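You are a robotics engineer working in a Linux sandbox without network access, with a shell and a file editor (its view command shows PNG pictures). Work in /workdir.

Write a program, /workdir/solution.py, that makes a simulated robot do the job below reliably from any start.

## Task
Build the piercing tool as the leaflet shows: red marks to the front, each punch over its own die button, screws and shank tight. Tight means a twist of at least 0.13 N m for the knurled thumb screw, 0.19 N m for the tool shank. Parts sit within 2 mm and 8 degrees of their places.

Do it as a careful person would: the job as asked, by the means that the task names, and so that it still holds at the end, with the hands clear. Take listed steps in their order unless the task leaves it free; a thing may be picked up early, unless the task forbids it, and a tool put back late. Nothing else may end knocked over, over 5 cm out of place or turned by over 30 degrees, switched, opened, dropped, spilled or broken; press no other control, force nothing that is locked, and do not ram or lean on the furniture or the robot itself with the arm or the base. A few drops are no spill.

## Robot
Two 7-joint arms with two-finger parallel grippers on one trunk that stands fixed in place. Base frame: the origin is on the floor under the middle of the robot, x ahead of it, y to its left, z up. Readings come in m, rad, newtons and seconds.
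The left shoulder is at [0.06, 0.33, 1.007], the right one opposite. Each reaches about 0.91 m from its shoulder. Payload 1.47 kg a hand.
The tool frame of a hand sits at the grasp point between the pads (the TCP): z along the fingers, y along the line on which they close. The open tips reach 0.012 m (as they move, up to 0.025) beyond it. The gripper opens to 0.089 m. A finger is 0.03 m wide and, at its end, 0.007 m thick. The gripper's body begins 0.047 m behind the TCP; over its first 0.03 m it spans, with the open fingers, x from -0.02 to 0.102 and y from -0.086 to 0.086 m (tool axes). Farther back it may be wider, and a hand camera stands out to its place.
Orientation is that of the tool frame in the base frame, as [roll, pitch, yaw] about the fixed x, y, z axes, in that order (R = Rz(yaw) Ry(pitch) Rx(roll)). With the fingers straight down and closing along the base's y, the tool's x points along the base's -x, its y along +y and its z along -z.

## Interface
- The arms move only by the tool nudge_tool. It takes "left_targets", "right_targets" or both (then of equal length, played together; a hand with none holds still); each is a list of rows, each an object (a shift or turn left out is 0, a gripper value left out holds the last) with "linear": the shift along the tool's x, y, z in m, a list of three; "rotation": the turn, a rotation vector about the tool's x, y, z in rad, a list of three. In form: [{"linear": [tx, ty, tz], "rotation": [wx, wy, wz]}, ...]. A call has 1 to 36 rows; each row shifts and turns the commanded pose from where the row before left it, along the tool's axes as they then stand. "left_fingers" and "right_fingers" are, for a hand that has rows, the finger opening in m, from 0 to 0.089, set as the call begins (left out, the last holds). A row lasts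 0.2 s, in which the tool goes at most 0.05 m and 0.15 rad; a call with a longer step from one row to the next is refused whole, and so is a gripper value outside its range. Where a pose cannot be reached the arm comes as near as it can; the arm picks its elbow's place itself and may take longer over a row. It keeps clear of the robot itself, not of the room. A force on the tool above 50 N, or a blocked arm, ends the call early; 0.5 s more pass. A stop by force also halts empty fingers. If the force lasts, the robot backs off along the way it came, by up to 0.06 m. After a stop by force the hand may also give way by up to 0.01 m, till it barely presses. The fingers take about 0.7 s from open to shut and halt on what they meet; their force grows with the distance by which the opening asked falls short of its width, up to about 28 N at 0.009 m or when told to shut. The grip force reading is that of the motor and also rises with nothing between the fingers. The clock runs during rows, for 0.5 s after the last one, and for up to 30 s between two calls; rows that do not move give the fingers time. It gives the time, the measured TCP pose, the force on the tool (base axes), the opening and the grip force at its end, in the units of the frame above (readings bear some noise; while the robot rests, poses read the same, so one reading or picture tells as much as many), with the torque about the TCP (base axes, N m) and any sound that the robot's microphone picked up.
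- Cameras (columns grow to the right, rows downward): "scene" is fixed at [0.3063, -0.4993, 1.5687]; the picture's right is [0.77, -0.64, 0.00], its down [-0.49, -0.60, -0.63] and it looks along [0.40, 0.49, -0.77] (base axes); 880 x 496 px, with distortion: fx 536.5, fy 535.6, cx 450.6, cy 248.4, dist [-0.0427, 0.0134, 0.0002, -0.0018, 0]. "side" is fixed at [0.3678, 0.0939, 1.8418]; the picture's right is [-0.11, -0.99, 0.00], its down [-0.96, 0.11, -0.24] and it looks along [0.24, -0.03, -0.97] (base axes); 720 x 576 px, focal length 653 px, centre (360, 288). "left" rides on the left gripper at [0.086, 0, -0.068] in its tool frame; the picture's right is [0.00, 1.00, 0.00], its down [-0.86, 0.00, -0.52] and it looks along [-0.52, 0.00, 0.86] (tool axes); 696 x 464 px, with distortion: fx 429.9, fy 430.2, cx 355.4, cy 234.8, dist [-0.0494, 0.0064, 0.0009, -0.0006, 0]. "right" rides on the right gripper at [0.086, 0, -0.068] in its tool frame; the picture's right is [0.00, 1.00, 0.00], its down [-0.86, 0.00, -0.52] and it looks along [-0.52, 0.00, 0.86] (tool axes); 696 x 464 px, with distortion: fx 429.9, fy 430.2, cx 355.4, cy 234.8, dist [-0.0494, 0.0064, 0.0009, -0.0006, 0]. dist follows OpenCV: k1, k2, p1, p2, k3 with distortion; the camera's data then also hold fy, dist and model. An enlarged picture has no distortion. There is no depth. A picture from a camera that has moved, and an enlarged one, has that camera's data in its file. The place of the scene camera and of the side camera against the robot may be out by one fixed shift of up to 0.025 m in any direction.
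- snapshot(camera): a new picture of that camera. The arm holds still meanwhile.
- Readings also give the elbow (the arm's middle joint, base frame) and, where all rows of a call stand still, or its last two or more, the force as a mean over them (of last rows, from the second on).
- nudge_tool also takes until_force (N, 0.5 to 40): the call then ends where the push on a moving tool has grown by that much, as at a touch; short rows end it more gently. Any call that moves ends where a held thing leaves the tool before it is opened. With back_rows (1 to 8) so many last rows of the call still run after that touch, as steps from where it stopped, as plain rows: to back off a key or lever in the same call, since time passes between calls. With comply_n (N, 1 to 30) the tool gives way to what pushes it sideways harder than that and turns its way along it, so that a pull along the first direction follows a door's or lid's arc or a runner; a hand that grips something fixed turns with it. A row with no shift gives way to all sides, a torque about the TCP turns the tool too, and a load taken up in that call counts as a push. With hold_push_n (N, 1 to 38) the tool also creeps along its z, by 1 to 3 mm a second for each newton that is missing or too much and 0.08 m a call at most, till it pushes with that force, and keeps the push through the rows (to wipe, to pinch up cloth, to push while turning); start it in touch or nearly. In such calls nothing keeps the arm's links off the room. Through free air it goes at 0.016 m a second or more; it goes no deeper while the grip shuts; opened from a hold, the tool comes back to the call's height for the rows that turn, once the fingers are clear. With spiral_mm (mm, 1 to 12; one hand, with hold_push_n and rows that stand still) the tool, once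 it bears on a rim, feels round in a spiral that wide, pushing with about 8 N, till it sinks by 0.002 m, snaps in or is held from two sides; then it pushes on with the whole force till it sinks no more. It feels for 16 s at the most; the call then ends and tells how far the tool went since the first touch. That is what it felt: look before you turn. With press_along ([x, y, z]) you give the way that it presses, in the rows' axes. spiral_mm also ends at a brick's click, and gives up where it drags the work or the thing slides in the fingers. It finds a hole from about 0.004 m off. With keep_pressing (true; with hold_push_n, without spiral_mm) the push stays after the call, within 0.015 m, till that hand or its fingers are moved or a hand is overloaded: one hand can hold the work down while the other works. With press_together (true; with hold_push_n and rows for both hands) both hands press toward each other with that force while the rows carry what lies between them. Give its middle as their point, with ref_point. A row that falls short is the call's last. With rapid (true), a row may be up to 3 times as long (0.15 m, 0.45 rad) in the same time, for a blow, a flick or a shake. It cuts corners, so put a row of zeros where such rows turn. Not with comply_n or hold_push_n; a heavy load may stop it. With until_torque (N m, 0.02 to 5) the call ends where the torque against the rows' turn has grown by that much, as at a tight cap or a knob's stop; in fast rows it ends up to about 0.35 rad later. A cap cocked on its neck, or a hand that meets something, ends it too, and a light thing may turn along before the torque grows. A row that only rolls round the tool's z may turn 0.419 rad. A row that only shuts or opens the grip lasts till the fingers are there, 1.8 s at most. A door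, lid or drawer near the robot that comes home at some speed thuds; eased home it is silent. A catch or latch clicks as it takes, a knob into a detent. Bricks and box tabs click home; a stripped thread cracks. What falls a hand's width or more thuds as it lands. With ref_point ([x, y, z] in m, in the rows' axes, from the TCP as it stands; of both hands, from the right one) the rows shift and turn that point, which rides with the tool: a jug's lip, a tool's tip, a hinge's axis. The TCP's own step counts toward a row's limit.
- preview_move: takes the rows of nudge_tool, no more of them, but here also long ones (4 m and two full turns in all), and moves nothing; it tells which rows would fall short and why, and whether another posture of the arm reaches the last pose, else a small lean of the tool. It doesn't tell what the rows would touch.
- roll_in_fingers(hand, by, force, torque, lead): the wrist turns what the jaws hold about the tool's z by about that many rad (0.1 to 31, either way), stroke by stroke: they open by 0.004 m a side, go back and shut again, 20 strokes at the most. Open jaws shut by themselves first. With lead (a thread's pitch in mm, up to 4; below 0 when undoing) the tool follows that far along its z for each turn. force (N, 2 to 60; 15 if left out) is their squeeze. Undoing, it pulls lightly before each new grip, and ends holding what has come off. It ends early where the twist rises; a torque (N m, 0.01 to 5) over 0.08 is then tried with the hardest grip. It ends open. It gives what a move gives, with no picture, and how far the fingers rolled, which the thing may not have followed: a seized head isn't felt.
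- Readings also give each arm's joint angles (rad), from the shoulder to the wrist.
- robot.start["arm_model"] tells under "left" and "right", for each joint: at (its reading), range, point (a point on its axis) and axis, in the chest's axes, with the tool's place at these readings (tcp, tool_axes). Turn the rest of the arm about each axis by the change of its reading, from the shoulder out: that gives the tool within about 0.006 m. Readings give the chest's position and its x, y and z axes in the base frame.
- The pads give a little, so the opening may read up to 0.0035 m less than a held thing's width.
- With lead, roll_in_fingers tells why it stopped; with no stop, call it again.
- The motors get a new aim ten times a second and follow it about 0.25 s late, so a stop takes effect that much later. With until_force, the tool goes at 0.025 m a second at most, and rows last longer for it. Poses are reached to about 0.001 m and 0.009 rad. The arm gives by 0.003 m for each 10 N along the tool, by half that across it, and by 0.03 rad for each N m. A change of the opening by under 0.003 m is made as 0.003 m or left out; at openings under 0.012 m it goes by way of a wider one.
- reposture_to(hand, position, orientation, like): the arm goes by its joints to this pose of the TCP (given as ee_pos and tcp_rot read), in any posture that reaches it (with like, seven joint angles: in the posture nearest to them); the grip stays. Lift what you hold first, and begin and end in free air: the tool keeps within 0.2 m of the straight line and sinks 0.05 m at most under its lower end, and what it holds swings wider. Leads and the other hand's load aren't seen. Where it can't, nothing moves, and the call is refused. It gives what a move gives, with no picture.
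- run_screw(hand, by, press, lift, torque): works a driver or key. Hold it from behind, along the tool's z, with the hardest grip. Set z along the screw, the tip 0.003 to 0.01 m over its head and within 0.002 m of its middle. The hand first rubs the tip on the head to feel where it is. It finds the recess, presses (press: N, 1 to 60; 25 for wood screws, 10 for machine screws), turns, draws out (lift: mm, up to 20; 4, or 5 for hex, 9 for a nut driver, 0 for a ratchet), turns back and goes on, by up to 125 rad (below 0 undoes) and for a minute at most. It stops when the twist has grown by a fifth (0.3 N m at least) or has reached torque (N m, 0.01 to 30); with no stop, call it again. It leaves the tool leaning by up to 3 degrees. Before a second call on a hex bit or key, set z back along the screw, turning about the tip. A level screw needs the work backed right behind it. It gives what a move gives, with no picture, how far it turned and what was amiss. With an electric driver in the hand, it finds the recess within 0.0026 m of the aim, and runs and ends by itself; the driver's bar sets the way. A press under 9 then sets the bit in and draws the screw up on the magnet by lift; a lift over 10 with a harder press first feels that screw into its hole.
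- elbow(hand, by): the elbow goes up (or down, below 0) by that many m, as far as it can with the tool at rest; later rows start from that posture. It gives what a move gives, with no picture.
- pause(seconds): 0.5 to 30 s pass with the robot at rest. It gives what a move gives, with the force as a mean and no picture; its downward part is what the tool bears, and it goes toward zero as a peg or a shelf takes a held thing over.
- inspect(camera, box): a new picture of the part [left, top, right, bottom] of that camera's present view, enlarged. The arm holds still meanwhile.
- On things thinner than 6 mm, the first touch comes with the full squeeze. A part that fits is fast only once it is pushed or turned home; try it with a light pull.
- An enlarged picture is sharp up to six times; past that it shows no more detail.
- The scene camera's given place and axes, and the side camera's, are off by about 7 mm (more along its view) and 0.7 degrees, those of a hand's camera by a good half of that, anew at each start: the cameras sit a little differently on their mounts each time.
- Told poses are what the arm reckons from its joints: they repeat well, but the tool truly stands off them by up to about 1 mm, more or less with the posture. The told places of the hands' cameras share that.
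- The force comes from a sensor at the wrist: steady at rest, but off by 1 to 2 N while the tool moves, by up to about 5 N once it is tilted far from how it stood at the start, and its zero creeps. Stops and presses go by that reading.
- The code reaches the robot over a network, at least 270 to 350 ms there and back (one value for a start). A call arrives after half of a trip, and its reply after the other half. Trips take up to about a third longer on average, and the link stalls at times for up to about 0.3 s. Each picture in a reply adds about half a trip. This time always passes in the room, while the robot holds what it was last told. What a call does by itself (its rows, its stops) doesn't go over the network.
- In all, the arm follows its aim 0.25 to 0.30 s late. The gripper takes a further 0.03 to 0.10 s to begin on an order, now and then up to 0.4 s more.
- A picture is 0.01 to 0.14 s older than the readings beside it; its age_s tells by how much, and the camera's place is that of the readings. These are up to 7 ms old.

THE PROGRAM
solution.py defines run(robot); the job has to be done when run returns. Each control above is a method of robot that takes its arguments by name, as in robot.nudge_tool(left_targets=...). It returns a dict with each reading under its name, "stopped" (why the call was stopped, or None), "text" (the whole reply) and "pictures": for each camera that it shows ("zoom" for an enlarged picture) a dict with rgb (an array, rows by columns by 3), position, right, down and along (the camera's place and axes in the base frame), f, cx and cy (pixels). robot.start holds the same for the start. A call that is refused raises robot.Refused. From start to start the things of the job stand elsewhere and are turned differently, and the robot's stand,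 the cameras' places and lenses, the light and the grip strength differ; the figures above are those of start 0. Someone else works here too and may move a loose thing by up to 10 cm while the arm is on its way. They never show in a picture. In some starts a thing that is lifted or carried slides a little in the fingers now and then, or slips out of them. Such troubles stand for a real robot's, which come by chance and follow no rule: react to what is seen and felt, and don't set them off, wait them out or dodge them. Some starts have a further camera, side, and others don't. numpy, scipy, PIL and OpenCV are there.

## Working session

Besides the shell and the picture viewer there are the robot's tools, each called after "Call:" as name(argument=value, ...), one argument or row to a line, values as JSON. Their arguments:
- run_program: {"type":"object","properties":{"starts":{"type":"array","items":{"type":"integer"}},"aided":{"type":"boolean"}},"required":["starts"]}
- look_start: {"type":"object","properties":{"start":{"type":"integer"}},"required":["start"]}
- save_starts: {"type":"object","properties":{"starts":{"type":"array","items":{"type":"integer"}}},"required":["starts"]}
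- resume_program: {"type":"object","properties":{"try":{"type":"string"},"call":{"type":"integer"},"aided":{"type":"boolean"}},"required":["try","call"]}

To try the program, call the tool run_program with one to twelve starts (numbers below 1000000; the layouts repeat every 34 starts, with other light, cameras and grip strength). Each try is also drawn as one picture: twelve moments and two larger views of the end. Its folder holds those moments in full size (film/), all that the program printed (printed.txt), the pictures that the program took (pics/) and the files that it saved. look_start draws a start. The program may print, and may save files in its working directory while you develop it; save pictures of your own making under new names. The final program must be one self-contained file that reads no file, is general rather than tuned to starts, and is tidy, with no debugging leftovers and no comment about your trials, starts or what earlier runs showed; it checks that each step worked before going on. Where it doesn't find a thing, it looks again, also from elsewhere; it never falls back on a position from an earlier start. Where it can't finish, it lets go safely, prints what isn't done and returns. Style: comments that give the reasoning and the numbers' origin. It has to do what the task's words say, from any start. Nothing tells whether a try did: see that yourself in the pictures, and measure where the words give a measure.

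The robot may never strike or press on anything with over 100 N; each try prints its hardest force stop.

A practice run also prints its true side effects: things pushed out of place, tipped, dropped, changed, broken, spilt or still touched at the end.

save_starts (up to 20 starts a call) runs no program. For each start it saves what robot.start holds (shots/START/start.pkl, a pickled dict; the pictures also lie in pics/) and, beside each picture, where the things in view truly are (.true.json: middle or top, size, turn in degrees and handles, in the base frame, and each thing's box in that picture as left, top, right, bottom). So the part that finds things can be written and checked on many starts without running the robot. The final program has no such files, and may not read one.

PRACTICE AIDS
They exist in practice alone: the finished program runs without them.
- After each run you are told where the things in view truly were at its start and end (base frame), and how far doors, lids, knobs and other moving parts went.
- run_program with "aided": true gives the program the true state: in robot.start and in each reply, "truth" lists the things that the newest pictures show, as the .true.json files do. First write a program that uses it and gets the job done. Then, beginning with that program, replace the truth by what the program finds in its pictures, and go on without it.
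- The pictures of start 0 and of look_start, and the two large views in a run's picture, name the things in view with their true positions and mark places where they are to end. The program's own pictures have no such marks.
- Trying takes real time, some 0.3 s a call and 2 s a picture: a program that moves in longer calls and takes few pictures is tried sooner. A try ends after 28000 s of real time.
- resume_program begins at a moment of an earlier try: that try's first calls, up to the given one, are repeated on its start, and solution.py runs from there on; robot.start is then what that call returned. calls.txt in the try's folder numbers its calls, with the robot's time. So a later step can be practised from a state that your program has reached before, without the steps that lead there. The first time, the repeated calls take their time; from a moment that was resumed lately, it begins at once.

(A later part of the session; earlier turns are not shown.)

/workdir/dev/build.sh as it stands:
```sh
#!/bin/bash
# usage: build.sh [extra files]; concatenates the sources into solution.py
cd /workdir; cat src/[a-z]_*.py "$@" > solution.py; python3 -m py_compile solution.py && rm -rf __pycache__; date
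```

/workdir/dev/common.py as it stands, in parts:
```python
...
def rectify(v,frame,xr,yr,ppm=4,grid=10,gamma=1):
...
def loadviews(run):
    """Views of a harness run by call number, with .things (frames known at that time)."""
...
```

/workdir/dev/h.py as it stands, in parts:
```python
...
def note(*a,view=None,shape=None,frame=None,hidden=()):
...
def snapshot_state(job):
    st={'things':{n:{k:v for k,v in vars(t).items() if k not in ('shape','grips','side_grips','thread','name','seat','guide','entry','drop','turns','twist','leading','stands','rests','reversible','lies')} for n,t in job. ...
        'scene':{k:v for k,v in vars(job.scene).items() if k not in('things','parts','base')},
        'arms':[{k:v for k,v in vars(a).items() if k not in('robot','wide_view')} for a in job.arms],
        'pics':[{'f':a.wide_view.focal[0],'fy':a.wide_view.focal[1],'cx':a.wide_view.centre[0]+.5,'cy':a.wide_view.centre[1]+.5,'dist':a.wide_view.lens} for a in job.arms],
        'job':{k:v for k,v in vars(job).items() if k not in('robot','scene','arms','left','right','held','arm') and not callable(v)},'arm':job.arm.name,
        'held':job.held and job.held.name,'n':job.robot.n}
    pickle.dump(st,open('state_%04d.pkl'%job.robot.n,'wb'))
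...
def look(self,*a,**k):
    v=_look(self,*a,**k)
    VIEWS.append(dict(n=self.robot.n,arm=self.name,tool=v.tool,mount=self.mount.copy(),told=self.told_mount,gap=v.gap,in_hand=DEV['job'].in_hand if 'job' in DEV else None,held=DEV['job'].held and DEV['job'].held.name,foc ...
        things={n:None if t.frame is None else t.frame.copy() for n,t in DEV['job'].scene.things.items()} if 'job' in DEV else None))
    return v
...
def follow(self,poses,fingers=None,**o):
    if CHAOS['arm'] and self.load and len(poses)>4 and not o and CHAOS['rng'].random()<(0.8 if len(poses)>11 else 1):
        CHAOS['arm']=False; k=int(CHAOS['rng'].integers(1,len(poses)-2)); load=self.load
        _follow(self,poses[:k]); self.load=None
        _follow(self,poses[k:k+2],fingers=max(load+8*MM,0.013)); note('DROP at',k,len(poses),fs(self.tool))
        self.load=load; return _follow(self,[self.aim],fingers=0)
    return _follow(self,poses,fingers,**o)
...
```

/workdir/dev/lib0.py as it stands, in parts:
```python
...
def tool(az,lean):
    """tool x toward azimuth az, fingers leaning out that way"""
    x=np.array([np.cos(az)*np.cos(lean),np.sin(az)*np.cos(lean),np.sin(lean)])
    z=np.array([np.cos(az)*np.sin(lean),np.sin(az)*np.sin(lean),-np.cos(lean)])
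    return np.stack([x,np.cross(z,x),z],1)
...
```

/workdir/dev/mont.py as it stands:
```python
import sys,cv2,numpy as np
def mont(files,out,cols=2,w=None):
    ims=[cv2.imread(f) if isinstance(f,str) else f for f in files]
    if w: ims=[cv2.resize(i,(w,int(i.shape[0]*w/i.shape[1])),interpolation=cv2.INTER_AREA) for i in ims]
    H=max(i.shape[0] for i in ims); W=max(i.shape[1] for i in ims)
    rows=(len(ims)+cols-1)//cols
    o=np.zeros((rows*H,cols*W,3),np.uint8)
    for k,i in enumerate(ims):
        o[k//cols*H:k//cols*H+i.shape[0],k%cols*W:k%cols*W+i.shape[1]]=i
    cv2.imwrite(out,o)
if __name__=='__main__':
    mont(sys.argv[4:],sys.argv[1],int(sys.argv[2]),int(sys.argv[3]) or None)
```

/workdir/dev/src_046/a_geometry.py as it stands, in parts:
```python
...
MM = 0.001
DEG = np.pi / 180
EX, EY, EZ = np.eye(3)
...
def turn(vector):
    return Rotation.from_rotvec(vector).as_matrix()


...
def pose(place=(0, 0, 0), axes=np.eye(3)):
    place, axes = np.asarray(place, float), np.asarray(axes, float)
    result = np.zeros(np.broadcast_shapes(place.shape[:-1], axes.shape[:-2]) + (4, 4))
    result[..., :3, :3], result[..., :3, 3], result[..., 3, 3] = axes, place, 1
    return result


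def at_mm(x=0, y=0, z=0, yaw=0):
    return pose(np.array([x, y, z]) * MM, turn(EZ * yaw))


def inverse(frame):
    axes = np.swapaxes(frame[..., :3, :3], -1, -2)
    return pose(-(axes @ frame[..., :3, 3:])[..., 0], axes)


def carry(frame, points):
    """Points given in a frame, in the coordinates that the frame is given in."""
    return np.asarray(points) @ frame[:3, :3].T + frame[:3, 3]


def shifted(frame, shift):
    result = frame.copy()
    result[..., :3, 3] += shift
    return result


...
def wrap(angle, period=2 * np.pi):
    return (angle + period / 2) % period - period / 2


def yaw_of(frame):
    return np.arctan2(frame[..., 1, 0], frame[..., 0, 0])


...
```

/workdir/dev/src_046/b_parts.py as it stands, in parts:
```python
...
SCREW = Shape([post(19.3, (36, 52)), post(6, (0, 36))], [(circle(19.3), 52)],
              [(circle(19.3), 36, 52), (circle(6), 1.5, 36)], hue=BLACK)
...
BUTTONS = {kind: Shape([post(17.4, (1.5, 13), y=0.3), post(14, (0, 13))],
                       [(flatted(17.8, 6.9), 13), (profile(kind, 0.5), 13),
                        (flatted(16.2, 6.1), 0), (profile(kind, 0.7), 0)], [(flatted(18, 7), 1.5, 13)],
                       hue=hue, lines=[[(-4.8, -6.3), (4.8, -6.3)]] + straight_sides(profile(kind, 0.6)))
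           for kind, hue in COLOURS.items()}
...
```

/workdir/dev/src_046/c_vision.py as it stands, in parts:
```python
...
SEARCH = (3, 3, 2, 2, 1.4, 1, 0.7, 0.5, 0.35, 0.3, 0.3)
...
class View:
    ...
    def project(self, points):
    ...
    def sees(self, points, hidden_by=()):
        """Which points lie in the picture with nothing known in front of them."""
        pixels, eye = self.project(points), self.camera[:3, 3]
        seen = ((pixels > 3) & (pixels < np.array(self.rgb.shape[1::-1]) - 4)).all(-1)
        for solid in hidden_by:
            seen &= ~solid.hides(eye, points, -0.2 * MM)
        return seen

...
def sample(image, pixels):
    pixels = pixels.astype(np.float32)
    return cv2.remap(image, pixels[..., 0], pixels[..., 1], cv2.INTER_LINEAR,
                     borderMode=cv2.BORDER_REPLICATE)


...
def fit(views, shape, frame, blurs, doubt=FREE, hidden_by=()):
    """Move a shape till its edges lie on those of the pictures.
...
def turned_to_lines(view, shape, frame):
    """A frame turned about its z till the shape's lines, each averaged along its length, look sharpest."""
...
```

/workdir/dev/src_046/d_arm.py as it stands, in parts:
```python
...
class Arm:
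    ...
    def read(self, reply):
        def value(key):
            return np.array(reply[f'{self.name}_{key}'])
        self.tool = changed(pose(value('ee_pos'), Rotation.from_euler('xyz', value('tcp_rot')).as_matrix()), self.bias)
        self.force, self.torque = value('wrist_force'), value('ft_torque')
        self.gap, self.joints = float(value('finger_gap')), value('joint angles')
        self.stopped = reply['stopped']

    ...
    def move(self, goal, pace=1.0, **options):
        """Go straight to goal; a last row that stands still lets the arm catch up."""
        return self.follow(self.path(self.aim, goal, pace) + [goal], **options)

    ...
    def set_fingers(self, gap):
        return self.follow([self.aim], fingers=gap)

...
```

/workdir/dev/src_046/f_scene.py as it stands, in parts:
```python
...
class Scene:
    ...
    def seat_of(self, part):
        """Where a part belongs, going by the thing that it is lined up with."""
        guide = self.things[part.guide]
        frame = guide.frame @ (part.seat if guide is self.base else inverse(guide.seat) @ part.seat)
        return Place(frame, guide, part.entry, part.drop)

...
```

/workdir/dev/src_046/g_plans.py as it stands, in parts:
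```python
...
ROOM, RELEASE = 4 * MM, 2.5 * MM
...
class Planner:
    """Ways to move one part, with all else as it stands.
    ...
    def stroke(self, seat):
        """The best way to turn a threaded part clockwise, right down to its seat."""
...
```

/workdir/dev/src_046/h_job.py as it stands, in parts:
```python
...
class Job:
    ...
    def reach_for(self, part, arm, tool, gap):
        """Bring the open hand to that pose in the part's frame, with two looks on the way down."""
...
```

View /workdir/v/m.png

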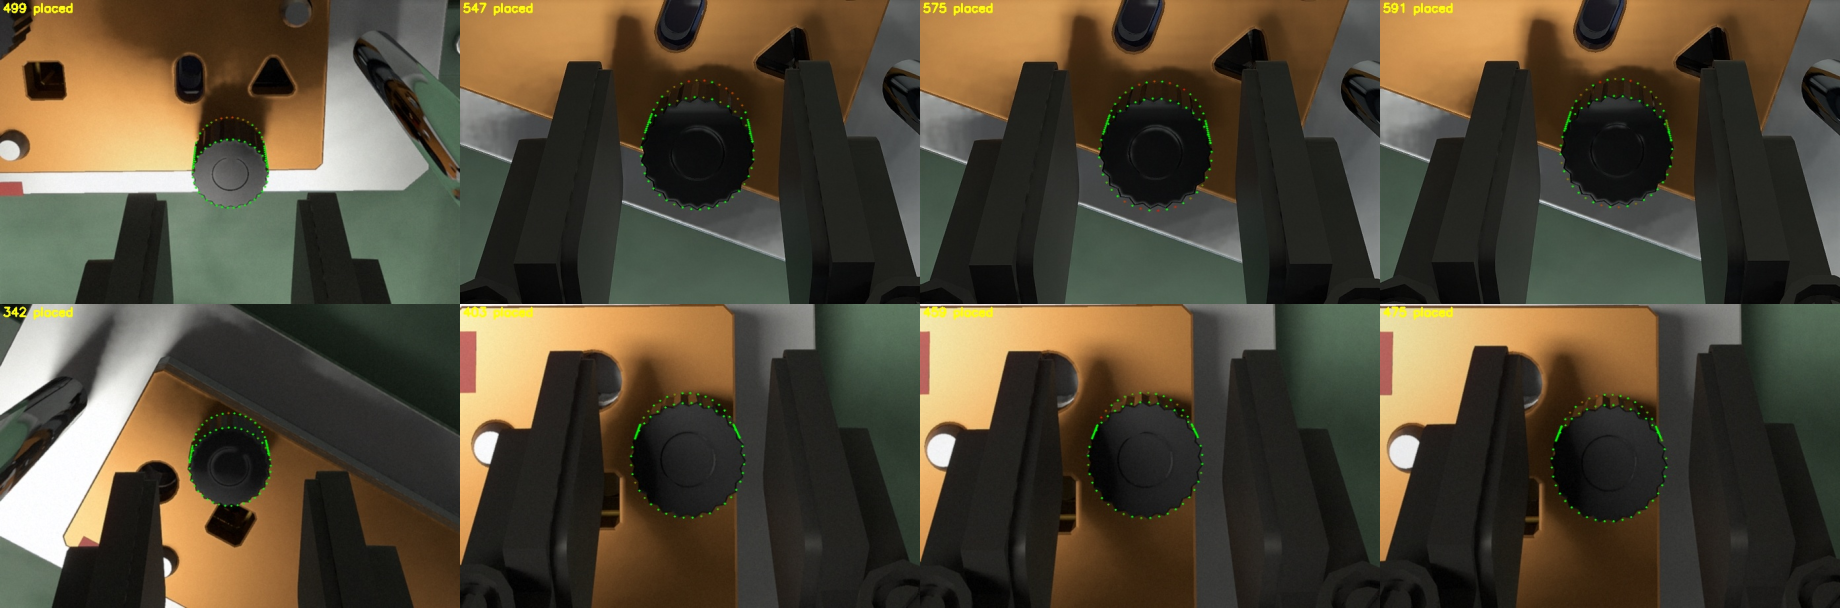

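```bash
cd /workdir && for r in runs/0{30,31,32,33,34}*; do echo "== $r"; sed -n '/^@guarded/,$p' $r/solution.py | tail -32 | cut -c1-200 | head -32; grep -v "^[0-9]* \(suspect\|sure\|wide\|guide\|seen\|down\|shut\|held\|miss\|placed\|pressed\)" $r/log.txt | tail -32 | cut -c1-130; done | tail -190
```

```text
156 taken square die button TRUE yaw -94.0 0 [0.581, -0.219, 0.795] [ 0.3  0.  -0.1] [ 0.01  0.07 -0.04]
166 went to [-0.02  0.    7.92] [-0.04  0.01 -0.17] [-0.3  0.2  0. ] None
167 before square die button TRUE yaw -90.0 0 [0.713, 0.05, 0.783] [-0.3  0.2  0. ] [ 0.03  0.05 -0.02]
169 after square die button TRUE yaw -95.0 0 [0.713, 0.05, 0.774] [0.1 0.  0.1] [ 0.01  0.04 -0.02]
171 up square die button TRUE yaw -95.0 0 [0.713, 0.05, 0.774] [ 0.2 -0.1  0. ] [ 0.02  0.05 -0.03]
171 oblong die button  1.8 l az50 l30 at [ 6  7 14] w17 d8.3 spare 49 112 tw -7 19 to [711  10 767] y-0
181 taken oblong die button TRUE yaw -94.0 0 [0.577, -0.269, 0.795] [ 0.2 -0.1  0.2] [ 0.02  0.07 -0.03]
192 went to [ 0.07 -0.45  8.51] [ 0.    0.01 -0.  ] [ 0.3 -0.1  0.6] None
193 before oblong die button TRUE yaw -91.0 0 [0.712, 0.01, 0.783] [ 0.3 -0.1  0.6] [ 0.01  0.07 -0.02]
195 after oblong die button TRUE yaw -94.0 0 [0.712, 0.009, 0.774] [0.1 0.  0.4] [ 0.01  0.07 -0.02]
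197 up oblong die button TRUE yaw -94.0 0 [0.712, 0.009, 0.774] [0.2 0.  0.1] [ 0.    0.06 -0.03]
197 triangular die button  4.3 l az50 l45 at [ 5  6 17] w17 d8.3 spare 52 141 tw -14 24 to [711 -13 767] y-0
206 taken triangular die button TRUE yaw -94.0 0 [0.574, -0.32, 0.795] [-0.1  0.   0. ] [ 0.    0.05 -0.01]
216 went to [-0.03 -0.12  8.22] [0.15 0.13 0.03] [ 0.1 -0.1  0.2] None
217 before triangular die button TRUE yaw -90.0 0 [0.712, -0.013, 0.783] [ 0.1 -0.1  0.2] [ 0.01  0.09 -0.02]
219 after triangular die button TRUE yaw -94.0 0 [0.712, -0.013, 0.774] [0.2 0.1 0.3] [-0.01  0.08 -0.03]
221 up triangular die button TRUE yaw -94.0 0 [0.712, -0.013, 0.774] [ 0.  -0.2  0.5] [0.04 0.09 0.  ]
221 END
== runs/032_start1
@guarded
def run(job):
    sc=job.scene; r=job.robot; arm=job.right; part=sc.things['triangular die button']
    g=grips(17,13,(7,),leans=(35,))[0]
    def true():
        arm.look(carry(part.frame,part.shape.hull),12*MM); t=r.truth[part.name]; return t['yaw'],np.array(t['centre'])
    job.reach_for(part,arm,at_mm(yaw=90*DEG)@g.tool,0.025); y,c=true(); off=part.frame[:3,3]-c
    for az in list(range(90,185,5))+list(range(175,85,-10)):
        part.frame=pose(np.r_[(c+off)[:2],part.frame[2,3]],turn(EZ*y*DEG)); goal=part.frame@at_mm(yaw=az*DEG)@g.tool
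        arm.move(shifted(goal,EZ*0.012)); arm.move(goal,0.5); arm.set_fingers(0); gap=arm.gap
        arm.lift(0.0083); y1,_=true(); arm.set_fingers(0.023); y2,c=true()
        note('AZ',az,'gap',gap,'grip %+d release %+d'%(y1-y,y2-y1),y2,c); y=y2
        arm.set_fingers(0.027)
134 AZ 90 gap 0.0179 grip +0 release +1 -93.0 [ 0.55 -0.32  0.77]
142 AZ 95 gap 0.0179 grip +3 release +12 -78.0 [ 0.55 -0.32  0.77]
150 AZ 100 gap 0.0179 grip +4 release +6 -68.0 [ 0.55 -0.32  0.77]
158 AZ 105 gap 0.0177 grip +9 release -1 -60.0 [ 0.55 -0.33  0.77]
166 AZ 110 gap 0.0173 grip +15 release +183 138.0 [ 0.56 -0.33  0.77]
174 AZ 115 gap 0.0161 grip +15 release +6 159.0 [ 0.56 -0.33  0.77]
182 AZ 120 gap 0.0161 grip -4 release -327 -172.0 [ 0.56 -0.33  0.77]
190 AZ 125 gap 0.0 grip +4 release +0 -168.0 [ 0.58 -0.34  0.77]
198 AZ 130 gap 0.0131 grip +316 release -5 143.0 [ 0.58 -0.34  0.77]
206 AZ 135 gap 0.0207 grip +0 release +18 161.0 [ 0.6  -0.33  0.77]
214 AZ 140 gap 0.0179 grip +0 release -6 155.0 [ 0.6  -0.33  0.77]
222 AZ 145 gap 0.0177 grip -1 release -1 153.0 [ 0.6  -0.33  0.77]
230 AZ 150 gap 0.0177 grip -1 release +2 154.0 [ 0.6  -0.34  0.77]
238 AZ 155 gap 0.0177 grip -1 release -12 141.0 [ 0.6  -0.34  0.77]
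246 AZ 160 gap 0.0173 grip -2 release -57 82.0 [ 0.6  -0.34  0.77]
254 AZ 165 gap 0.0168 grip -1 release -92 -11.0 [ 0.59 -0.37  0.75]
263 AZ 170 gap 0.0 grip +0 release +0 -11.0 [ 0.59 -0.37  0.75]
271 AZ 175 gap 0.0 grip +0 release +0 -11.0 [ 0.59 -0.37  0.75]
279 AZ 180 gap 0.0 grip +0 release +0 -11.0 [ 0.59 -0.37  0.75]
287 AZ 175 gap 0.0 grip +0 release +0 -11.0 [ 0.59 -0.37  0.75]
295 AZ 165 gap 0.0 grip +0 release +0 -11.0 [ 0.59 -0.37  0.75]
303 AZ 155 gap 0.0 grip +0 release +0 -11.0 [ 0.59 -0.37  0.75]
311 AZ 145 gap 0.0 grip +0 release +0 -11.0 [ 0.59 -0.37  0.75]
319 AZ 135 gap 0.0 grip +0 release +0 -11.0 [ 0.59 -0.37  0.75]
327 AZ 125 gap 0.0 grip +0 release +0 -11.0 [ 0.59 -0.37  0.75]
335 AZ 115 gap 0.0 grip +0 release +0 -11.0 [ 0.59 -0.37  0.75]
343 AZ 105 gap 0.0 grip +0 release +0 -11.0 [ 0.59 -0.37  0.75]
351 AZ 95 gap 0.0 grip +0 release +0 -11.0 [ 0.59 -0.37  0.75]
352 END
== runs/033_start1
@guarded
def run(job):
    sc=job.scene; r=job.robot
    def tr(tag,part,arm,frame):
        v=arm.look(carry(frame,part.shape.hull),12*MM); t=r.truth.get(part.name,{})
        note(tag,part.name,'TRUE yaw',t.get('yaw'),t.get('tilt'),t.get('centre'),arm.force,arm.torque,view=v)
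    for part in sc.parts[4:8]:
        kind=part.name.split()[0]
        keep=part.grips
        part.grips=grips(17,13,DEPTH,np.isin(np.rint(AZIMUTHS/DEG),AZ[kind]))
        pl=Planner(job.arms,sc,part); seat=sc.seat_of(part)
        plan=pl.carry(pl.holding(part.frame)[0],seat,*pl.holding(seat.frame,RELEASE,seat.drop))
        if np.isinf(plan.cost):
            part.grips=keep; plan=job.plan(part)
        note(part.name,desc(plan,part)); arm=plan.arm
        job.take(part,plan); job.insert(part,plan); part.done=part.seated=True
        tr('up',part,arm,part.frame); up=arm.aim
        # stroke it against the flat
        frame=part.frame@arm.offsets.get(part.guide,pose())
        frame=sc.things[part.guide].frame@arm.offsets[part.guide]@inverse(sc.things[part.guide].frame)@part.frame
        axes=(frame@plan.tool)[:3,:3]
        edge=np.array([-np.sign(axes[2,0])*15*MM,0,tip_reach(0)])
        def at(y,z): return pose(carry(frame,np.array([0,y,13+z])*MM)-axes@edge,axes)
        arm.move(at(2.5,4),fingers=0)
        note('over',ds(at(2.5,4),arm.tool),arm.force,arm.gap); f0=arm.force
        for y,z in ((2.5,1),(2.5,0),(2.5,-1),(2.5,-2),(0,-2),(-2.5,-2),(-2.5,4)):
            arm.follow([at(y,z)]*2); t=None
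            note('at',y,z,ds(frame,pose(carry(arm.tool,edge),frame[:3,:3])),arm.force-f0,arm.stopped)
        arm.move(up,fingers=0.023)
        tr('stroked',part,arm,part.frame)
        snapshot_state(job)
172 at 2.5 0 [-0.41  2.36 14.01] [0. 0. 0.] [-0.2  0.2  1.8] None
173 at 2.5 -1 [-0.41  2.36 14.01] [0. 0. 0.] [-1.  -0.4  3.6] None
174 at 2.5 -2 [-0.44  2.46 14.01] [0. 0. 0.] [-3.  -0.6  7. ] None
175 at 0 -2 [-0.44  2.43 14.01] [0. 0. 0.] [-1.4 -0.6  8.3] None
176 at -2.5 -2 [-0.41  0.86 14.  ] [0. 0. 0.] [4.1 0.7 8.8] None
177 at -2.5 4 [ 0.4  -3.72 13.91] [0. 0. 0.] [2.5 0.4 5.2] None
179 stroked square die button TRUE yaw -90.0 0 [0.711, 0.05, 0.774] [0.4 0.3 0.6] [-0.03  0.09 -0.02]
179 oblong die button  1.8 l az50 l30 at [ 6  7 14] w17 d8.3 spare 49 112 tw -7 19 to [711  10 767] y-0
198 went to [-0.21  0.61  9.03] [0.43 0.28 0.06] [0.2 0.1 0.6] None
201 up oblong die button TRUE yaw -98.0 0 [0.712, 0.01, 0.774] [ 0.1 -0.1  0.3] [ 0.02  0.07 -0.02]
202 over [-0.65  0.31  0.38] [-0.01 -0.37 -0.11] [ 0.1 -0.1  0.2] 0.0
203 at 2.5 1 [ 0.    1.65 14.85] [0. 0. 0.] [-0.1  0.1  0. ] None
204 at 2.5 0 [ 0.55  3.04 14.34] [0. 0. 0.] [-0.8  0.4  2.7] None
205 at 2.5 -1 [ 0.47  3.02 14.34] [0. 0. 0.] [ 0.5 -0.1  3.2] None
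206 at 2.5 -2 [ 0.55  3.03 14.24] [0. 0. 0.] [-1.9  0.3  6.9] None
207 at 0 -2 [ 0.39  2.89 14.34] [0. 0. 0.] [ 3.1 -1.   7. ] None
208 at -2.5 -2 [-0.15  0.42 14.44] [0. 0. 0.] [ 5.2 -0.9  9.7] None
209 at -2.5 4 [-1.35 -3.58 14.55] [0. 0. 0.] [ 3.4 -0.2  6.4] None
211 stroked oblong die button TRUE yaw -97.0 0 [0.711, 0.01, 0.774] [ 0.3 -0.1  0.2] [-0.01  0.07 -0.03]
211 triangular die button  4.3 l az50 l45 at [ 5  6 17] w17 d8.3 spare 52 141 tw -14 24 to [711 -13 767] y-0
232 went to [ 0.42 -0.24  8.73] [-0.03 -0.02 -0.3 ] [0.  0.2 1.2] None
235 up triangular die button TRUE yaw -98.0 0 [0.712, -0.013, 0.774] [0.1 0.1 0.3] [ 0.    0.09 -0.04]
236 over [-0.25 -0.41  0.3 ] [ 0.01  0.1  -0.07] [0.1 0.1 0.6] 0.0
237 at 2.5 1 [ 0.17  2.37 14.44] [0. 0. 0.] [-0.3  0.   0.3] None
238 at 2.5 0 [ 0.42  2.4  14.25] [0. 0. 0.] [-1.1  0.3  2.6] None
239 at 2.5 -1 [ 0.41  2.54 14.26] [0. 0. 0.] [-1.6  0.7  3.8] None
240 at 2.5 -2 [ 0.55  2.71 14.24] [0. 0. 0.] [-2.5  0.6  5.9] None
241 at 0 -2 [ 0.51  2.78 14.3 ] [0. 0. 0.] [ 1.9 -0.9  6.1] None
242 at -2.5 -2 [-0.21  0.65 14.42] [0. 0. 0.] [ 3.8 -1.1  9. ] None
243 at -2.5 4 [-1.24 -3.8  14.16] [0. 0. 0.] [ 3.3 -0.9  5.8] None
245 stroked triangular die button TRUE yaw -95.0 0 [0.711, -0.013, 0.774] [ 0.2 -0.1  0.4] [ 0.02  0.1  -0.02]
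245 END
== runs/034_start1
    def tr(tag,part,arm,frame):
        v=arm.look(carry(frame,part.shape.hull),12*MM); t=r.truth.get(part.name,{})
        note(tag,part.name,'TRUE yaw',t.get('yaw'),t.get('tilt'),t.get('centre'),arm.force,view=v); return t['yaw']+90
    def let_go(arm,frame):
        part,width=job.held,arm.load; f0=arm.force; was=arm.aim
        arm.follow([shifted(arm.aim,-frame[:3,1]*PRE*MM)]*2); note('preload',arm.force-f0,ds(was,arm.tool))
        arm.load,job.held,part.frame=None,None,frame
        arm.set_fingers(max(width+2*RELEASE,13*MM))
        job.withdraw(arm,job.rise_over(part,arm.tool,width))
    job.let_go=let_go
    for part in sc.parts[4:8]:
        kind=part.name.split()[0]
        keep=part.grips
        part.grips=grips(17,13,DEPTH,np.isin(np.rint(AZIMUTHS/DEG),AZ[kind]))
        pl=Planner(job.arms,sc,part); seat=sc.seat_of(part)
        plan=pl.carry(pl.holding(part.frame)[0],seat,*pl.holding(seat.frame,RELEASE,seat.drop))
        if np.isinf(plan.cost):
            part.grips=keep; plan=job.plan(part)
        note(part.name,desc(plan,part)); arm=plan.arm
        job.take(part,plan); job.insert(part,plan); part.done=part.seated=True
        yaw=tr('up',part,arm,part.frame); up=arm.aim
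        frame=sc.things[part.guide].frame@arm.offsets[part.guide]@inverse(sc.things[part.guide].frame)@part.frame
        axes=(frame@plan.tool)[:3,:3]
        edge=np.array([-np.sign(axes[2,0])*15*MM,0,tip_reach(0)])
        def at(z,a=0): R=turn(a*DEG*EZ)@axes; return pose(carry(frame,np.array([0,0,14+z])*MM)-R@edge,R)
        for k in range(2):
            a=-yaw if abs(yaw)>=3 or k else 6
            arm.move(at(4),fingers=0); f0=arm.force
            arm.follow([at(1),at(-1),at(-3),at(-4),at(-4),at(-4,a/3),at(-4,2*a/3),at(-4,a),at(-4,a),at(-4,a),at(-1,a),at(2,a),at(5,a)])
            arm.move(up,fingers=0.023); note('twisted',a)
            yaw=tr('stroked',part,arm,part.frame)
        snapshot_state(job)
138 went to [ 0.15 -0.41  8.39] [-0.14 -0.19  0.09] [ 1.3  0.7 -1.2] None
139 preload [1.8 0.2 0.3] [-0.48 -0.71 -1.43] [-0.13 -0.06  0.02]
142 up round die button TRUE yaw -95.0 0 [0.712, 0.072, 0.774] [ 1.1  0.  -1.3]
145 twisted 5.0
146 stroked round die button TRUE yaw -92.0 0 [0.711, 0.072, 0.774] [ 0.7  0.9 -1.2]
149 twisted 2.0
150 stroked round die button TRUE yaw -91.0 0 [0.712, 0.072, 0.774] [ 0.9  0.  -1.6]
150 square die button  3.7 l az30 l20 at [ 7  4 11] w17 d8.3 spare 45 80 tw 21 42 to [711  50 767] y-0
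166 went to [0.05 0.27 8.95] [0.16 0.01 0.32] [ 0.2 -0.3 -0.1] None
167 preload [ 1.4 -0.2  0. ] [-0.55  0.34 -0.69] [0.05 0.08 0.02]
170 up square die button TRUE yaw -88.0 0 [0.711, 0.05, 0.774] [ 0.2 -0.2  0.1]
173 twisted 6
174 stroked square die button TRUE yaw -86.0 0 [0.712, 0.05, 0.774] [-0.1  0.   0. ]
177 twisted -4.0
178 stroked square die button TRUE yaw -87.0 0 [0.712, 0.05, 0.774] [ 0.1 -0.1  0. ]
178 oblong die button  1.8 l az50 l30 at [ 6  7 14] w17 d8.3 spare 49 112 tw -7 19 to [711  10 767] y-0
197 went to [0.   0.27 7.98] [ 0.18 -0.02 -0.01] [0.2 0.  0.6] None
198 preload [ 2.6  0.  -0.2] [-0.6   0.87 -1.25] [ 0.29  0.23 -0.03]
201 up oblong die button TRUE yaw -95.0 0 [0.711, 0.01, 0.774] [0.1 0.  0.3]
204 twisted 5.0
205 stroked oblong die button TRUE yaw -93.0 0 [0.711, 0.01, 0.774] [ 0.1 -0.2  0.3]
208 twisted 3.0
209 stroked oblong die button TRUE yaw -91.0 0 [0.711, 0.01, 0.774] [0.1 0.1 0.1]
209 triangular die button  4.3 l az50 l45 at [ 5  6 17] w17 d8.3 spare 52 141 tw -14 24 to [711 -13 767] y-0
228 went to [0.18 0.21 8.9 ] [ 0.1  -0.12  0.  ] [ 0.3 -0.3  1.1] None
229 preload [2.3 0.4 0.7] [-0.38  0.67 -0.92] [ 0.11  0.18 -0.  ]
232 up triangular die button TRUE yaw -97.0 0 [0.712, -0.013, 0.774] [0.  0.  0.1]
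235 twisted 7.0
236 stroked triangular die button TRUE yaw -92.0 0 [0.712, -0.014, 0.774] [0.3 0.  0.2]
239 twisted 2.0
240 stroked triangular die button TRUE yaw -91.0 0 [0.712, -0.014, 0.774] [0.2 0.2 0.2]
240 END
```

```bash
cd /workdir && cat dev/state.sh && cat > dev/e17.py <<'E'
@guarded
def run(job):
    sc=job.scene
    for a in job.arms: a.read(job.robot.start)
    part=sc.things['right thumb screw']
    seat=shifted(sc.seat_of(part).frame,-EZ*part.thread); stroke=Planner(job.arms,sc,part).stroke(seat); arm,gap=stroke.arm,stroke.width+2*ROOM
    part.frame=pose(part.frame[:3,3],seat[:3,:3]); job.reach_for(part,arm,stroke.tool,gap)
    def at(a): return pose(part.frame[:3,3],turn(-a*DEG*EZ)@seat[:3,:3])@stroke.tool
    def twist(): return arm.torque[2]+np.cross(arm.tool[:3,3]-part.frame[:3,3],arm.force)[2]
    def ang(): return np.degrees(-wrap(yaw_of(arm.tool@inverse(seat@stroke.tool))))
    def pic(tag):
        v=arm.look(carry(part.frame,SCREW.points[SCREW.loop==0]),4*MM); note(tag,'ang %.1f twist %.3f gap %.1f'%(ang(),twist(),arm.gap*1e3),arm.force,view=v)
    for name,a,b,step in (('cw',0,72,3),('ccw',40,10,-2),('cw2',0,60,3)):
        arm.move(at(a)); pic(name+'open'); arm.set_fingers(0); arm.follow([arm.aim]*2); pic(name+'shut')
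        for x in np.arange(a+step,b+step/2,step):
            arm.follow([at(x)]*3); pic(name)
        arm.set_fingers(gap); arm.follow([arm.aim]*2); pic(name+'letgo')
    snapshot_state(job)
E
dev/state.sh runs/046_start9 596; dev/build.sh dev/st.py dev/h.py dev/e17.py
```

```text
#!/bin/bash
# usage: state.sh RUN N  -> dev/st.py
cd /workdir; python3 -c "
import sys,zlib,base64
print('STATE=',base64.b64encode(zlib.compress(open('$1/state_%04d.pkl'%$2,'rb').read())))" > dev/st.py
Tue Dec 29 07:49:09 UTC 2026
```

Call:
resume_program(
  try="046_start9",
  call=596,
  aided=true,
)

```text
start 9: the program ran to its end; ended at 1454 s after 148 calls; force stops 0; side effects: none; picture: runs/047_start9/film.png
truly, at the start (base frame, m): packing plate middle [0.663, 0.326, 0.761], turned -96.0 degrees; die plate middle [0.749, 0.317, 0.764], turned -96.0 degrees; stripper plate middle [0.818, 0.277, 0.763], turned -95.0 degrees; punch holder middle [0.741, 0.125, 0.762], turned 180.0 degrees; backing plate middle [0.562, 0.032, 0.762], turned -88.0 degrees; round die button middle [0.588, -0.182, 0.77], turned -95.0 degrees; round punch middle [0.647, -0.187, 0.772], turned -95.0 degrees; square die button middle [0.584, -0.232, 0.77], turned -95.0 degrees; square punch middle [0.643, -0.237, 0.772], turned -95.0 degrees; oblong die button middle [0.58, -0.282, 0.77], turned -95.0 degrees; oblong punch middle [0.639, -0.287, 0.772], turned -95.0 degrees; triangular die button middle [0.576, -0.332, 0.77], turned -95.0 degrees; triangular punch middle [0.635, -0.337, 0.772], turned -95.0 degrees; dowel pin middle [0.702, -0.192, 0.769], turned -95.0 degrees; die spring middle [0.762, -0.197, 0.792], turned -95.0 degrees; dowel pin middle [0.698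, -0.242, 0.769], turned -95.0 degrees
truly, at the end (base frame, m): packing plate middle [0.711, -0.02, 0.765], turned -90.0 degrees; die plate middle [0.712, -0.02, 0.774], turned -90.0 degrees; stripper plate middle [0.712, -0.02, 0.787], turned -90.0 degrees; punch holder middle [0.741, 0.125, 0.762], turned 180.0 degrees; backing plate middle [0.562, 0.032, 0.762], turned -88.0 degrees; round die button middle [0.713, 0.023, 0.774], turned -84.0 degrees; round punch middle [0.647, -0.187, 0.772], turned -95.0 degrees; square die button middle [0.713, 0.0, 0.774], turned -90.0 degrees; square punch middle [0.643, -0.237, 0.772], turned -95.0 degrees; oblong die button middle [0.712, -0.04, 0.774], turned -93.0 degrees; oblong punch middle [0.639, -0.287, 0.772], turned -95.0 degrees; triangular die button middle [0.712, -0.063, 0.774], turned -90.0 degrees; triangular punch middle [0.635, -0.337, 0.772], turned -95.0 degrees; dowel pin middle [0.692, 0.011, 0.774], turned -89.0 degrees; die spring middle [0.762, -0.197, 0.792], turned -95.0 degrees; dowel pin middle [0.73, -0.069, 0.773], turned -146.0 degrees
```

```bash
cd /workdir; R=$(ls -d runs/* | tail -1); echo $R; cut -c1-70 $R/log.txt
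```

```text
runs/047_start9
598 seen [ 0.52  1.65 -0.04] [ 0.   -0.01 -0.  ] 0.67
601 seen [-0.08 -0.07 -0.05] [-0.01 -0.01  0.05] 0.71
602 down [ 0.   -0.38  0.35] [ 0.32 -0.02  0.03] [-0.3  0.2  0.6] None
604 cwopen ang -0.3 twist -0.022 gap 28.1 [-0.2  0.3  0.8]
607 cwshut ang 0.2 twist 0.073 gap 20.1 [-1.4  0.6  1.3]
609 cw ang 2.8 twist -0.046 gap 20.1 [ 0.6 -0.5 -0.5]
611 cw ang 6.0 twist 0.093 gap 20.1 [-0.1 -0.5 -2.6]
613 cw ang 8.9 twist 0.036 gap 19.5 [-1.9  0.4 -3.1]
615 cw ang 11.9 twist -0.012 gap 19.5 [ 2.  -1.1 -4.2]
617 cw ang 14.9 twist 0.038 gap 19.1 [ 2.4 -1.2 -3.8]
619 cw ang 17.6 twist 0.096 gap 19.1 [ 1.9 -0.9 -3.6]
621 cw ang 20.8 twist 0.192 gap 19.5 [ 2.4 -0.2 -4. ]
623 cw ang 24.0 twist 0.154 gap 19.5 [-0.5  1.  -3.5]
625 cw ang 26.9 twist 0.083 gap 20.1 [ 0.  -0.5 -2. ]
627 cw ang 30.3 twist 0.051 gap 20.1 [ 2.9 -0.7 -1.7]
629 cw ang 33.5 twist 0.021 gap 20.1 [ 1.9 -0.5 -1.1]
631 cw ang 36.1 twist -0.063 gap 20.1 [ 1.9  0.  -1.1]
633 cw ang 38.9 twist 0.007 gap 19.5 [-0.3  0.6 -0.7]
635 cw ang 42.3 twist -0.092 gap 19.5 [ 0.6  0.1 -0.8]
637 cw ang 44.9 twist -0.085 gap 19.5 [2.1 0.1 1.4]
639 cw ang 47.8 twist 0.136 gap 19.1 [0.7 0.4 3.5]
641 cw ang 50.6 twist 0.066 gap 19.5 [0.7 0.3 3.4]
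643 cw ang 54.1 twist 0.116 gap 19.5 [-0.2  0.8  3.5]
645 cw ang 56.9 twist 0.047 gap 20.1 [-0.5  0.9  3.9]
647 cw ang 60.1 twist 0.111 gap 20.1 [-0.5  0.1  2.7]
649 cw ang 63.0 twist 0.096 gap 20.1 [ 0.3 -1.5  2.8]
651 cw ang 66.0 twist -0.027 gap 20.1 [-0.4 -0.2  3.9]
653 cw ang 69.1 twist 0.068 gap 20.1 [-2.   0.4  4. ]
655 cw ang 72.1 twist -0.059 gap 19.5 [-2.5  0.3  1.9]
658 cwletgo ang 72.1 twist -0.008 gap 28.4 [-0.4  0.1  0.3]
660 ccwopen ang 40.3 twist -0.061 gap 28.4 [ 0.1  0.2 -0.1]
663 ccwshut ang 40.4 twist -0.179 gap 19.5 [-0.3 -1.7  0.7]
665 ccw ang 38.1 twist -0.232 gap 20.1 [-0.8 -2.5  0.6]
667 ccw ang 36.2 twist -0.219 gap 20.1 [-0.6 -3.   0.5]
669 ccw ang 34.1 twist -0.183 gap 20.1 [-1.3 -2.5  0.7]
671 ccw ang 32.0 twist -0.234 gap 20.1 [-0.7 -2.3  0.8]
673 ccw ang 29.9 twist -0.162 gap 20.1 [-1.2 -2.3  0.5]
675 ccw ang 28.0 twist -0.171 gap 20.1 [-3.7 -2.2  1. ]
677 ccw ang 26.0 twist -0.153 gap 20.1 [-2.7 -2.1  1.2]
679 ccw ang 24.0 twist -0.125 gap 19.5 [-4.2 -1.8  1.3]
681 ccw ang 21.6 twist -0.049 gap 19.5 [-4.9 -1.5  1.2]
683 ccw ang 20.0 twist -0.016 gap 19.5 [-4.6 -1.9  1. ]
685 ccw ang 18.0 twist -0.049 gap 19.5 [-3.7 -2.   1.1]
687 ccw ang 16.1 twist -0.195 gap 19.1 [-1.9 -2.6  0.6]
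689 ccw ang 14.2 twist -0.199 gap 19.5 [-2.4 -2.1  0.3]
691 ccw ang 12.1 twist -0.250 gap 19.5 [-2.  -2.2  1.2]
693 ccw ang 10.2 twist -0.311 gap 19.5 [-2.2 -2.   1.5]
696 ccwletgo ang 9.6 twist -0.041 gap 28.4 [-0.2  0.2  0.6]
698 cw2open ang 0.0 twist -0.074 gap 28.4 [-0.6  0.5  0.5]
701 cw2shut ang 0.0 twist -0.154 gap 20.1 [ 0.7 -0.7  0.6]
703 cw2 ang 2.9 twist 0.045 gap 20.1 [ 1.7 -0.4  0.4]
705 cw2 ang 5.9 twist 0.088 gap 20.1 [-0.2  0.3  1.3]
707 cw2 ang 9.0 twist -0.027 gap 19.5 [ 2.2 -0.1  0.5]
709 cw2 ang 12.2 twist -0.014 gap 19.5 [0.4 0.8 3. ]
711 cw2 ang 14.9 twist 0.019 gap 19.1 [2.9 0.3 2.7]
713 cw2 ang 17.9 twist -0.025 gap 19.5 [0.9 0.8 1.6]
715 cw2 ang 20.9 twist 0.098 gap 19.5 [-0.4  0.3  0.7]
717 cw2 ang 24.1 twist 0.186 gap 19.5 [-0.5  0.6  0.4]
719 cw2 ang 26.9 twist 0.006 gap 20.1 [1.  0.6 0.3]
721 cw2 ang 29.8 twist -0.038 gap 20.1 [ 0.7 -0.4  0.4]
723 cw2 ang 33.1 twist -0.041 gap 20.1 [-0.5  0.3 -0.2]
725 cw2 ang 35.8 twist 0.061 gap 20.1 [-0.2 -0.1 -2.8]
727 cw2 ang 39.2 twist 0.000 gap 19.5 [-1.8  0.6 -3.3]
729 cw2 ang 42.1 twist -0.036 gap 19.5 [-1.  -0.4 -4. ]
731 cw2 ang 45.1 twist 0.012 gap 19.1 [-1.   0.1 -3.7]
733 cw2 ang 48.1 twist 0.144 gap 19.5 [ 1.7 -1.7 -2.5]
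735 cw2 ang 50.6 twist 0.139 gap 19.5 [-1.6 -0.7 -0.9]
737 cw2 ang 53.8 twist 0.044 gap 19.5 [-0.6 -2.3 -1.5]
739 cw2 ang 57.1 twist 0.125 gap 20.1 [-0.8 -2.3 -0.9]
741 cw2 ang 60.3 twist 0.048 gap 20.1 [-1.5 -2.3 -0.8]
744 cw2letgo ang 60.3 twist -0.029 gap 28.4 [-0.3  0.1  0.8]
744 END
```

```bash
cd /workdir && export OMP_NUM_THREADS=1 && cat > dev/m68.py <<'E'
exec(open('/workdir/dev/common.py').read())
import re
run='runs/047_start9'; V=loadviews(run); ims=[]; ref=None; out=[]
for l in open(run+'/log.txt'):
    m=re.match(r'(\d+) (c\w+) ang (\S+) twist (\S+) gap (\S+)',l)
    if not m: continue
    n=int(m[1]); v=V[n]; f=v.things['right thumb screw']; f=pose(f[:3,3])
    f=fit([v],SCREW,f,(1,0.7,0.5,0.35,0.3),(1*MM,1*MM,0.2*MM,1e-4,1e-4,1e-4)).frame
    a=np.arange(0,360,0.5)*DEG
    ring=np.mean([sample(v.tone,v.project(carry(f,np.stack([r*np.cos(a),r*np.sin(a),0*a+52],1)*MM))[None])[0].mean(-1) for r in (9.1,9.4,9.7)],0)
    seen=v.sees(carry(f,np.stack([9.9*np.cos(a),9.9*np.sin(a),0*a+52],1)*MM),v.fingers)
    ring=(ring-ndimage.uniform_filter1d(ring,40,mode='wrap'))*seen
    sp=np.fft.rfft(ring)
    if ref is None: N=np.abs(sp[12:40]).argmax()+12; ref=sp[N]; print('ribs',N)
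    out.append('%s%s:%.1f(%s)'%(m[2][-4:] if len(m[2])>3 else '',m[3],np.angle(sp[N]/ref)/N/DEG,m[4][:-1]))
    if n in (604,621,655,658,660,693,696,744): ims.append(cv2.resize(rectify(v,f@at_mm(z=52),(-14,14),(-14,14),12,100,0.6),(336,336)))
print(' '.join(out)); cv2.imwrite('v/m.png',np.vstack([np.hstack(ims[:4]),np.hstack(ims[4:])]))
E
python3 dev/m68.py
```

```text
ribs 22
open-0.3:-0.0(-0.02) shut0.2:-0.9(0.07) 2.8:-0.5(-0.04) 6.0:-0.4(0.09) 8.9:-0.5(0.03) 11.9:-0.4(-0.01) 14.9:-0.2(0.03) 17.6:-0.5(0.09) 20.8:-0.4(0.19) 24.0:-0.1(0.15) 26.9:0.4(0.08) 30.3:0.5(0.05) 33.5:0.4(0.02) 36.1:0.3(-0.06) 38.9:-0.5(0.00) 42.3:0.8(-0.09) 44.9:0.4(-0.08) 47.8:1.4(0.13) 50.6:1.1(0.06) 54.1:0.3(0.11) 56.9:0.4(0.04) 60.1:-1.2(0.11) 63.0:-1.1(0.09) 66.0:-2.1(-0.02) 69.1:-3.4(0.06) 72.1:-3.5(-0.05) etgo72.1:-2.6(-0.00) open40.3:1.3(-0.06) shut40.4:0.7(-0.17) 38.1:0.7(-0.23) 36.2:0.8(-0.21) 34.1:0.6(-0.18) 32.0:0.2(-0.23) 29.9:0.4(-0.16) 28.0:0.2(-0.17) 26.0:0.0(-0.15) 24.0:-0.1(-0.12) 21.6:-0.2(-0.04) 20.0:0.0(-0.01) 18.0:-0.1(-0.04) 16.1:-0.4(-0.19) 14.2:-0.5(-0.19) 12.1:-0.6(-0.25) 10.2:-0.7(-0.31) etgo9.6:-0.8(-0.04) open0.0:-0.5(-0.07) shut0.0:-1.0(-0.15) 2.9:-0.9(0.04) 5.9:-1.0(0.08) 9.0:-1.0(-0.02) 12.2:-0.8(-0.01) 14.9:-0.7(0.01) 17.9:-0.8(-0.02) 20.9:-0.9(0.09) 24.1:-0.4(0.18) 26.9:-0.1(0.00) 29.8:-0.1(-0.03) 33.1:0.3(-0.04) 35.8:0.0(0.06) 39.2:-0.1(0.00) 42.1:0.3(-0.03) 45.1:-0.1(0.01) 48.1:0.8(0.14) 50.6:0.6(0.13) 53.8:-0.5(0.04) 57.1:0.2(0.12) 60.3:-2.2(0.04) etgo60.3:-0.6(-0.02)
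```

View /workdir/v/m.png

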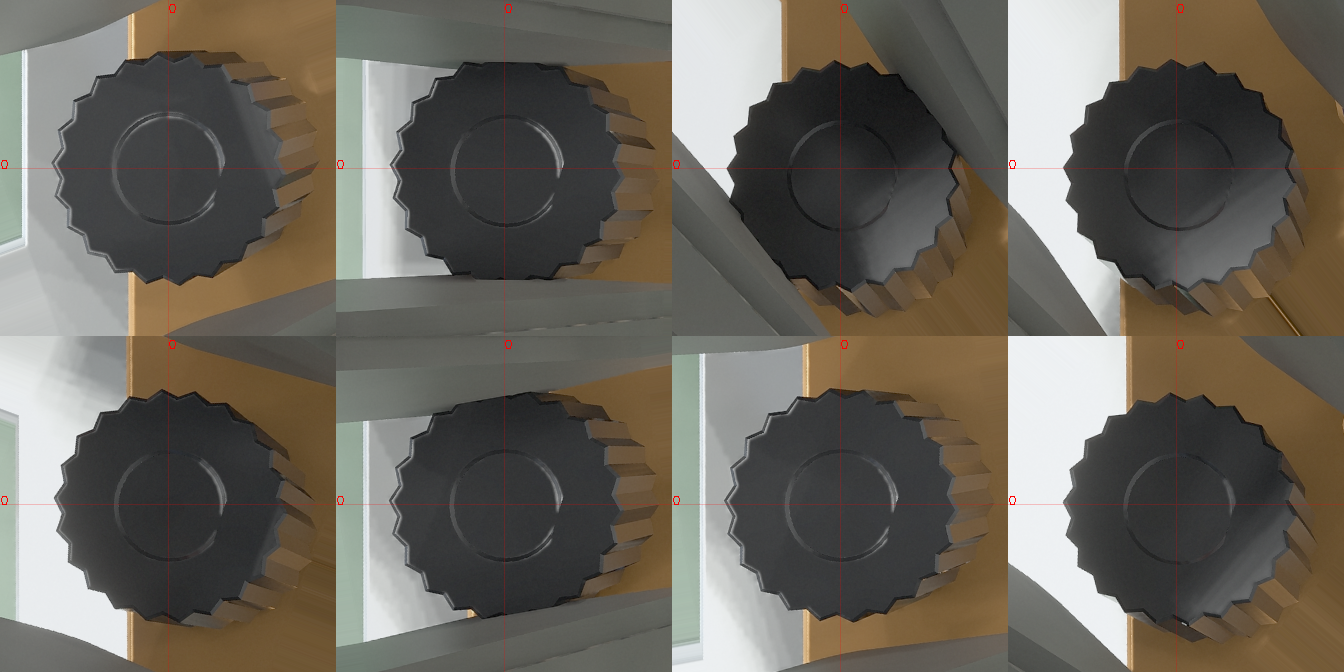

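```bash
cd /workdir && export OMP_NUM_THREADS=1 && cat > dev/m69.py <<'E'
exec(open('/workdir/dev/common.py').read())
run='runs/046_start9'; V=loadviews(run); ims=[]
for n in (178,183,194,199,204,209,221,248,309,312):
    v=V[n]; f=v.things['die plate']@at_mm(-43,0,0); g=fit([v],BUTTONS['round'],f,SEARCH[3:]+(0.2,),(1.5*MM,1.5*MM,0.5*MM,1e-4,1e-4,3*DEG))
    t=turned_to_lines(v,BUTTONS['round'],g.frame)
    print(n,v.arm,'%.2f'%g.support,'%.1f %.1f'%(yaw_of(g.frame)/DEG,yaw_of(t)/DEG))
    ims.append(rectify(v,f@at_mm(z=13),(-14,14),(-14,14),12,100,0.7)[:336,:336])
cv2.imwrite('v/m.png',np.vstack([np.hstack(ims[:5]),np.hstack(ims[5:])]))
E
python3 dev/m69.py; awk '$1>=174&&$1<=266' runs/046_start9/log.txt | grep -E "placed|pressed" | cut -c1-110; ls runs/046_start9/pics | head -3; ls runs/046_start9/pics | grep -c true
```

```text
178 right 0.77 -89.9 -86.9
183 right 0.78 -89.7 -90.7
194 right 0.26 -90.0 -79.0
199 right 0.00 -90.0 -100.0
204 right 0.82 -90.0 -85.5
209 right 0.83 -90.0 -97.0
221 left 0.00 -90.0 -78.0
248 left 0.00 -90.0 -75.5
309 right 0.66 -89.6 -89.6
312 right 0.39 -90.0 -85.0
178 placed [-0.11  0.14 -0.11] [-0.01 -0.    2.01] 0.92 [np.float64(0.77)]
180 pressed 2.012252526085984 [-0.74  1.04  0.1 ] [ 0.13  0.02 -3.  ] [-0.3  0.1  4. ]
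183 placed [-0.31  0.24  0.01] [-0.01 -0.01  1.02] 0.91 [np.float64(0.78)]
204 placed [-0.11  0.09  0.03] [ -0.    -0.01 -10.04] 0.85 [np.float64(0.66)]
206 pressed -10.037494157793908 [-0.68  0.62  0.14] [ 0.16  0.2  14.98] [-2.4 -0.7  5. ]
209 placed [-0.14 -0.11 -0.17] [ 0.01 -0.01  0.49] 0.9 [np.float64(0.76)]
233 placed [-0.29  0.62 -0.43] [-0.03 -0.01 -4.01] 0.87 [np.float64(0.71)]
235 pressed -4.014174254049803 [0.18 0.78 0.19] [0.09 0.01 5.81] [ 0.5 -1.   4. ]
238 placed [-0.46  0.44 -0.65] [-0.01 -0.02 -1.01] 0.92 [np.float64(0.77)]
261 placed [-0.21  1.84  0.56] [-0.01 -0.01 -6.55] 0.89 [np.float64(0.71)]
263 pressed -6.546901875124135 [0.27 1.44 0.75] [0.24 0.06 9.94] [-1.2  0.8  5.7]
266 placed [-1.06  1.56 -0.34] [-0.    0.02 -0.04] 0.89 [np.float64(0.75)]
000_left.json
000_left.png
000_right.json
0
```

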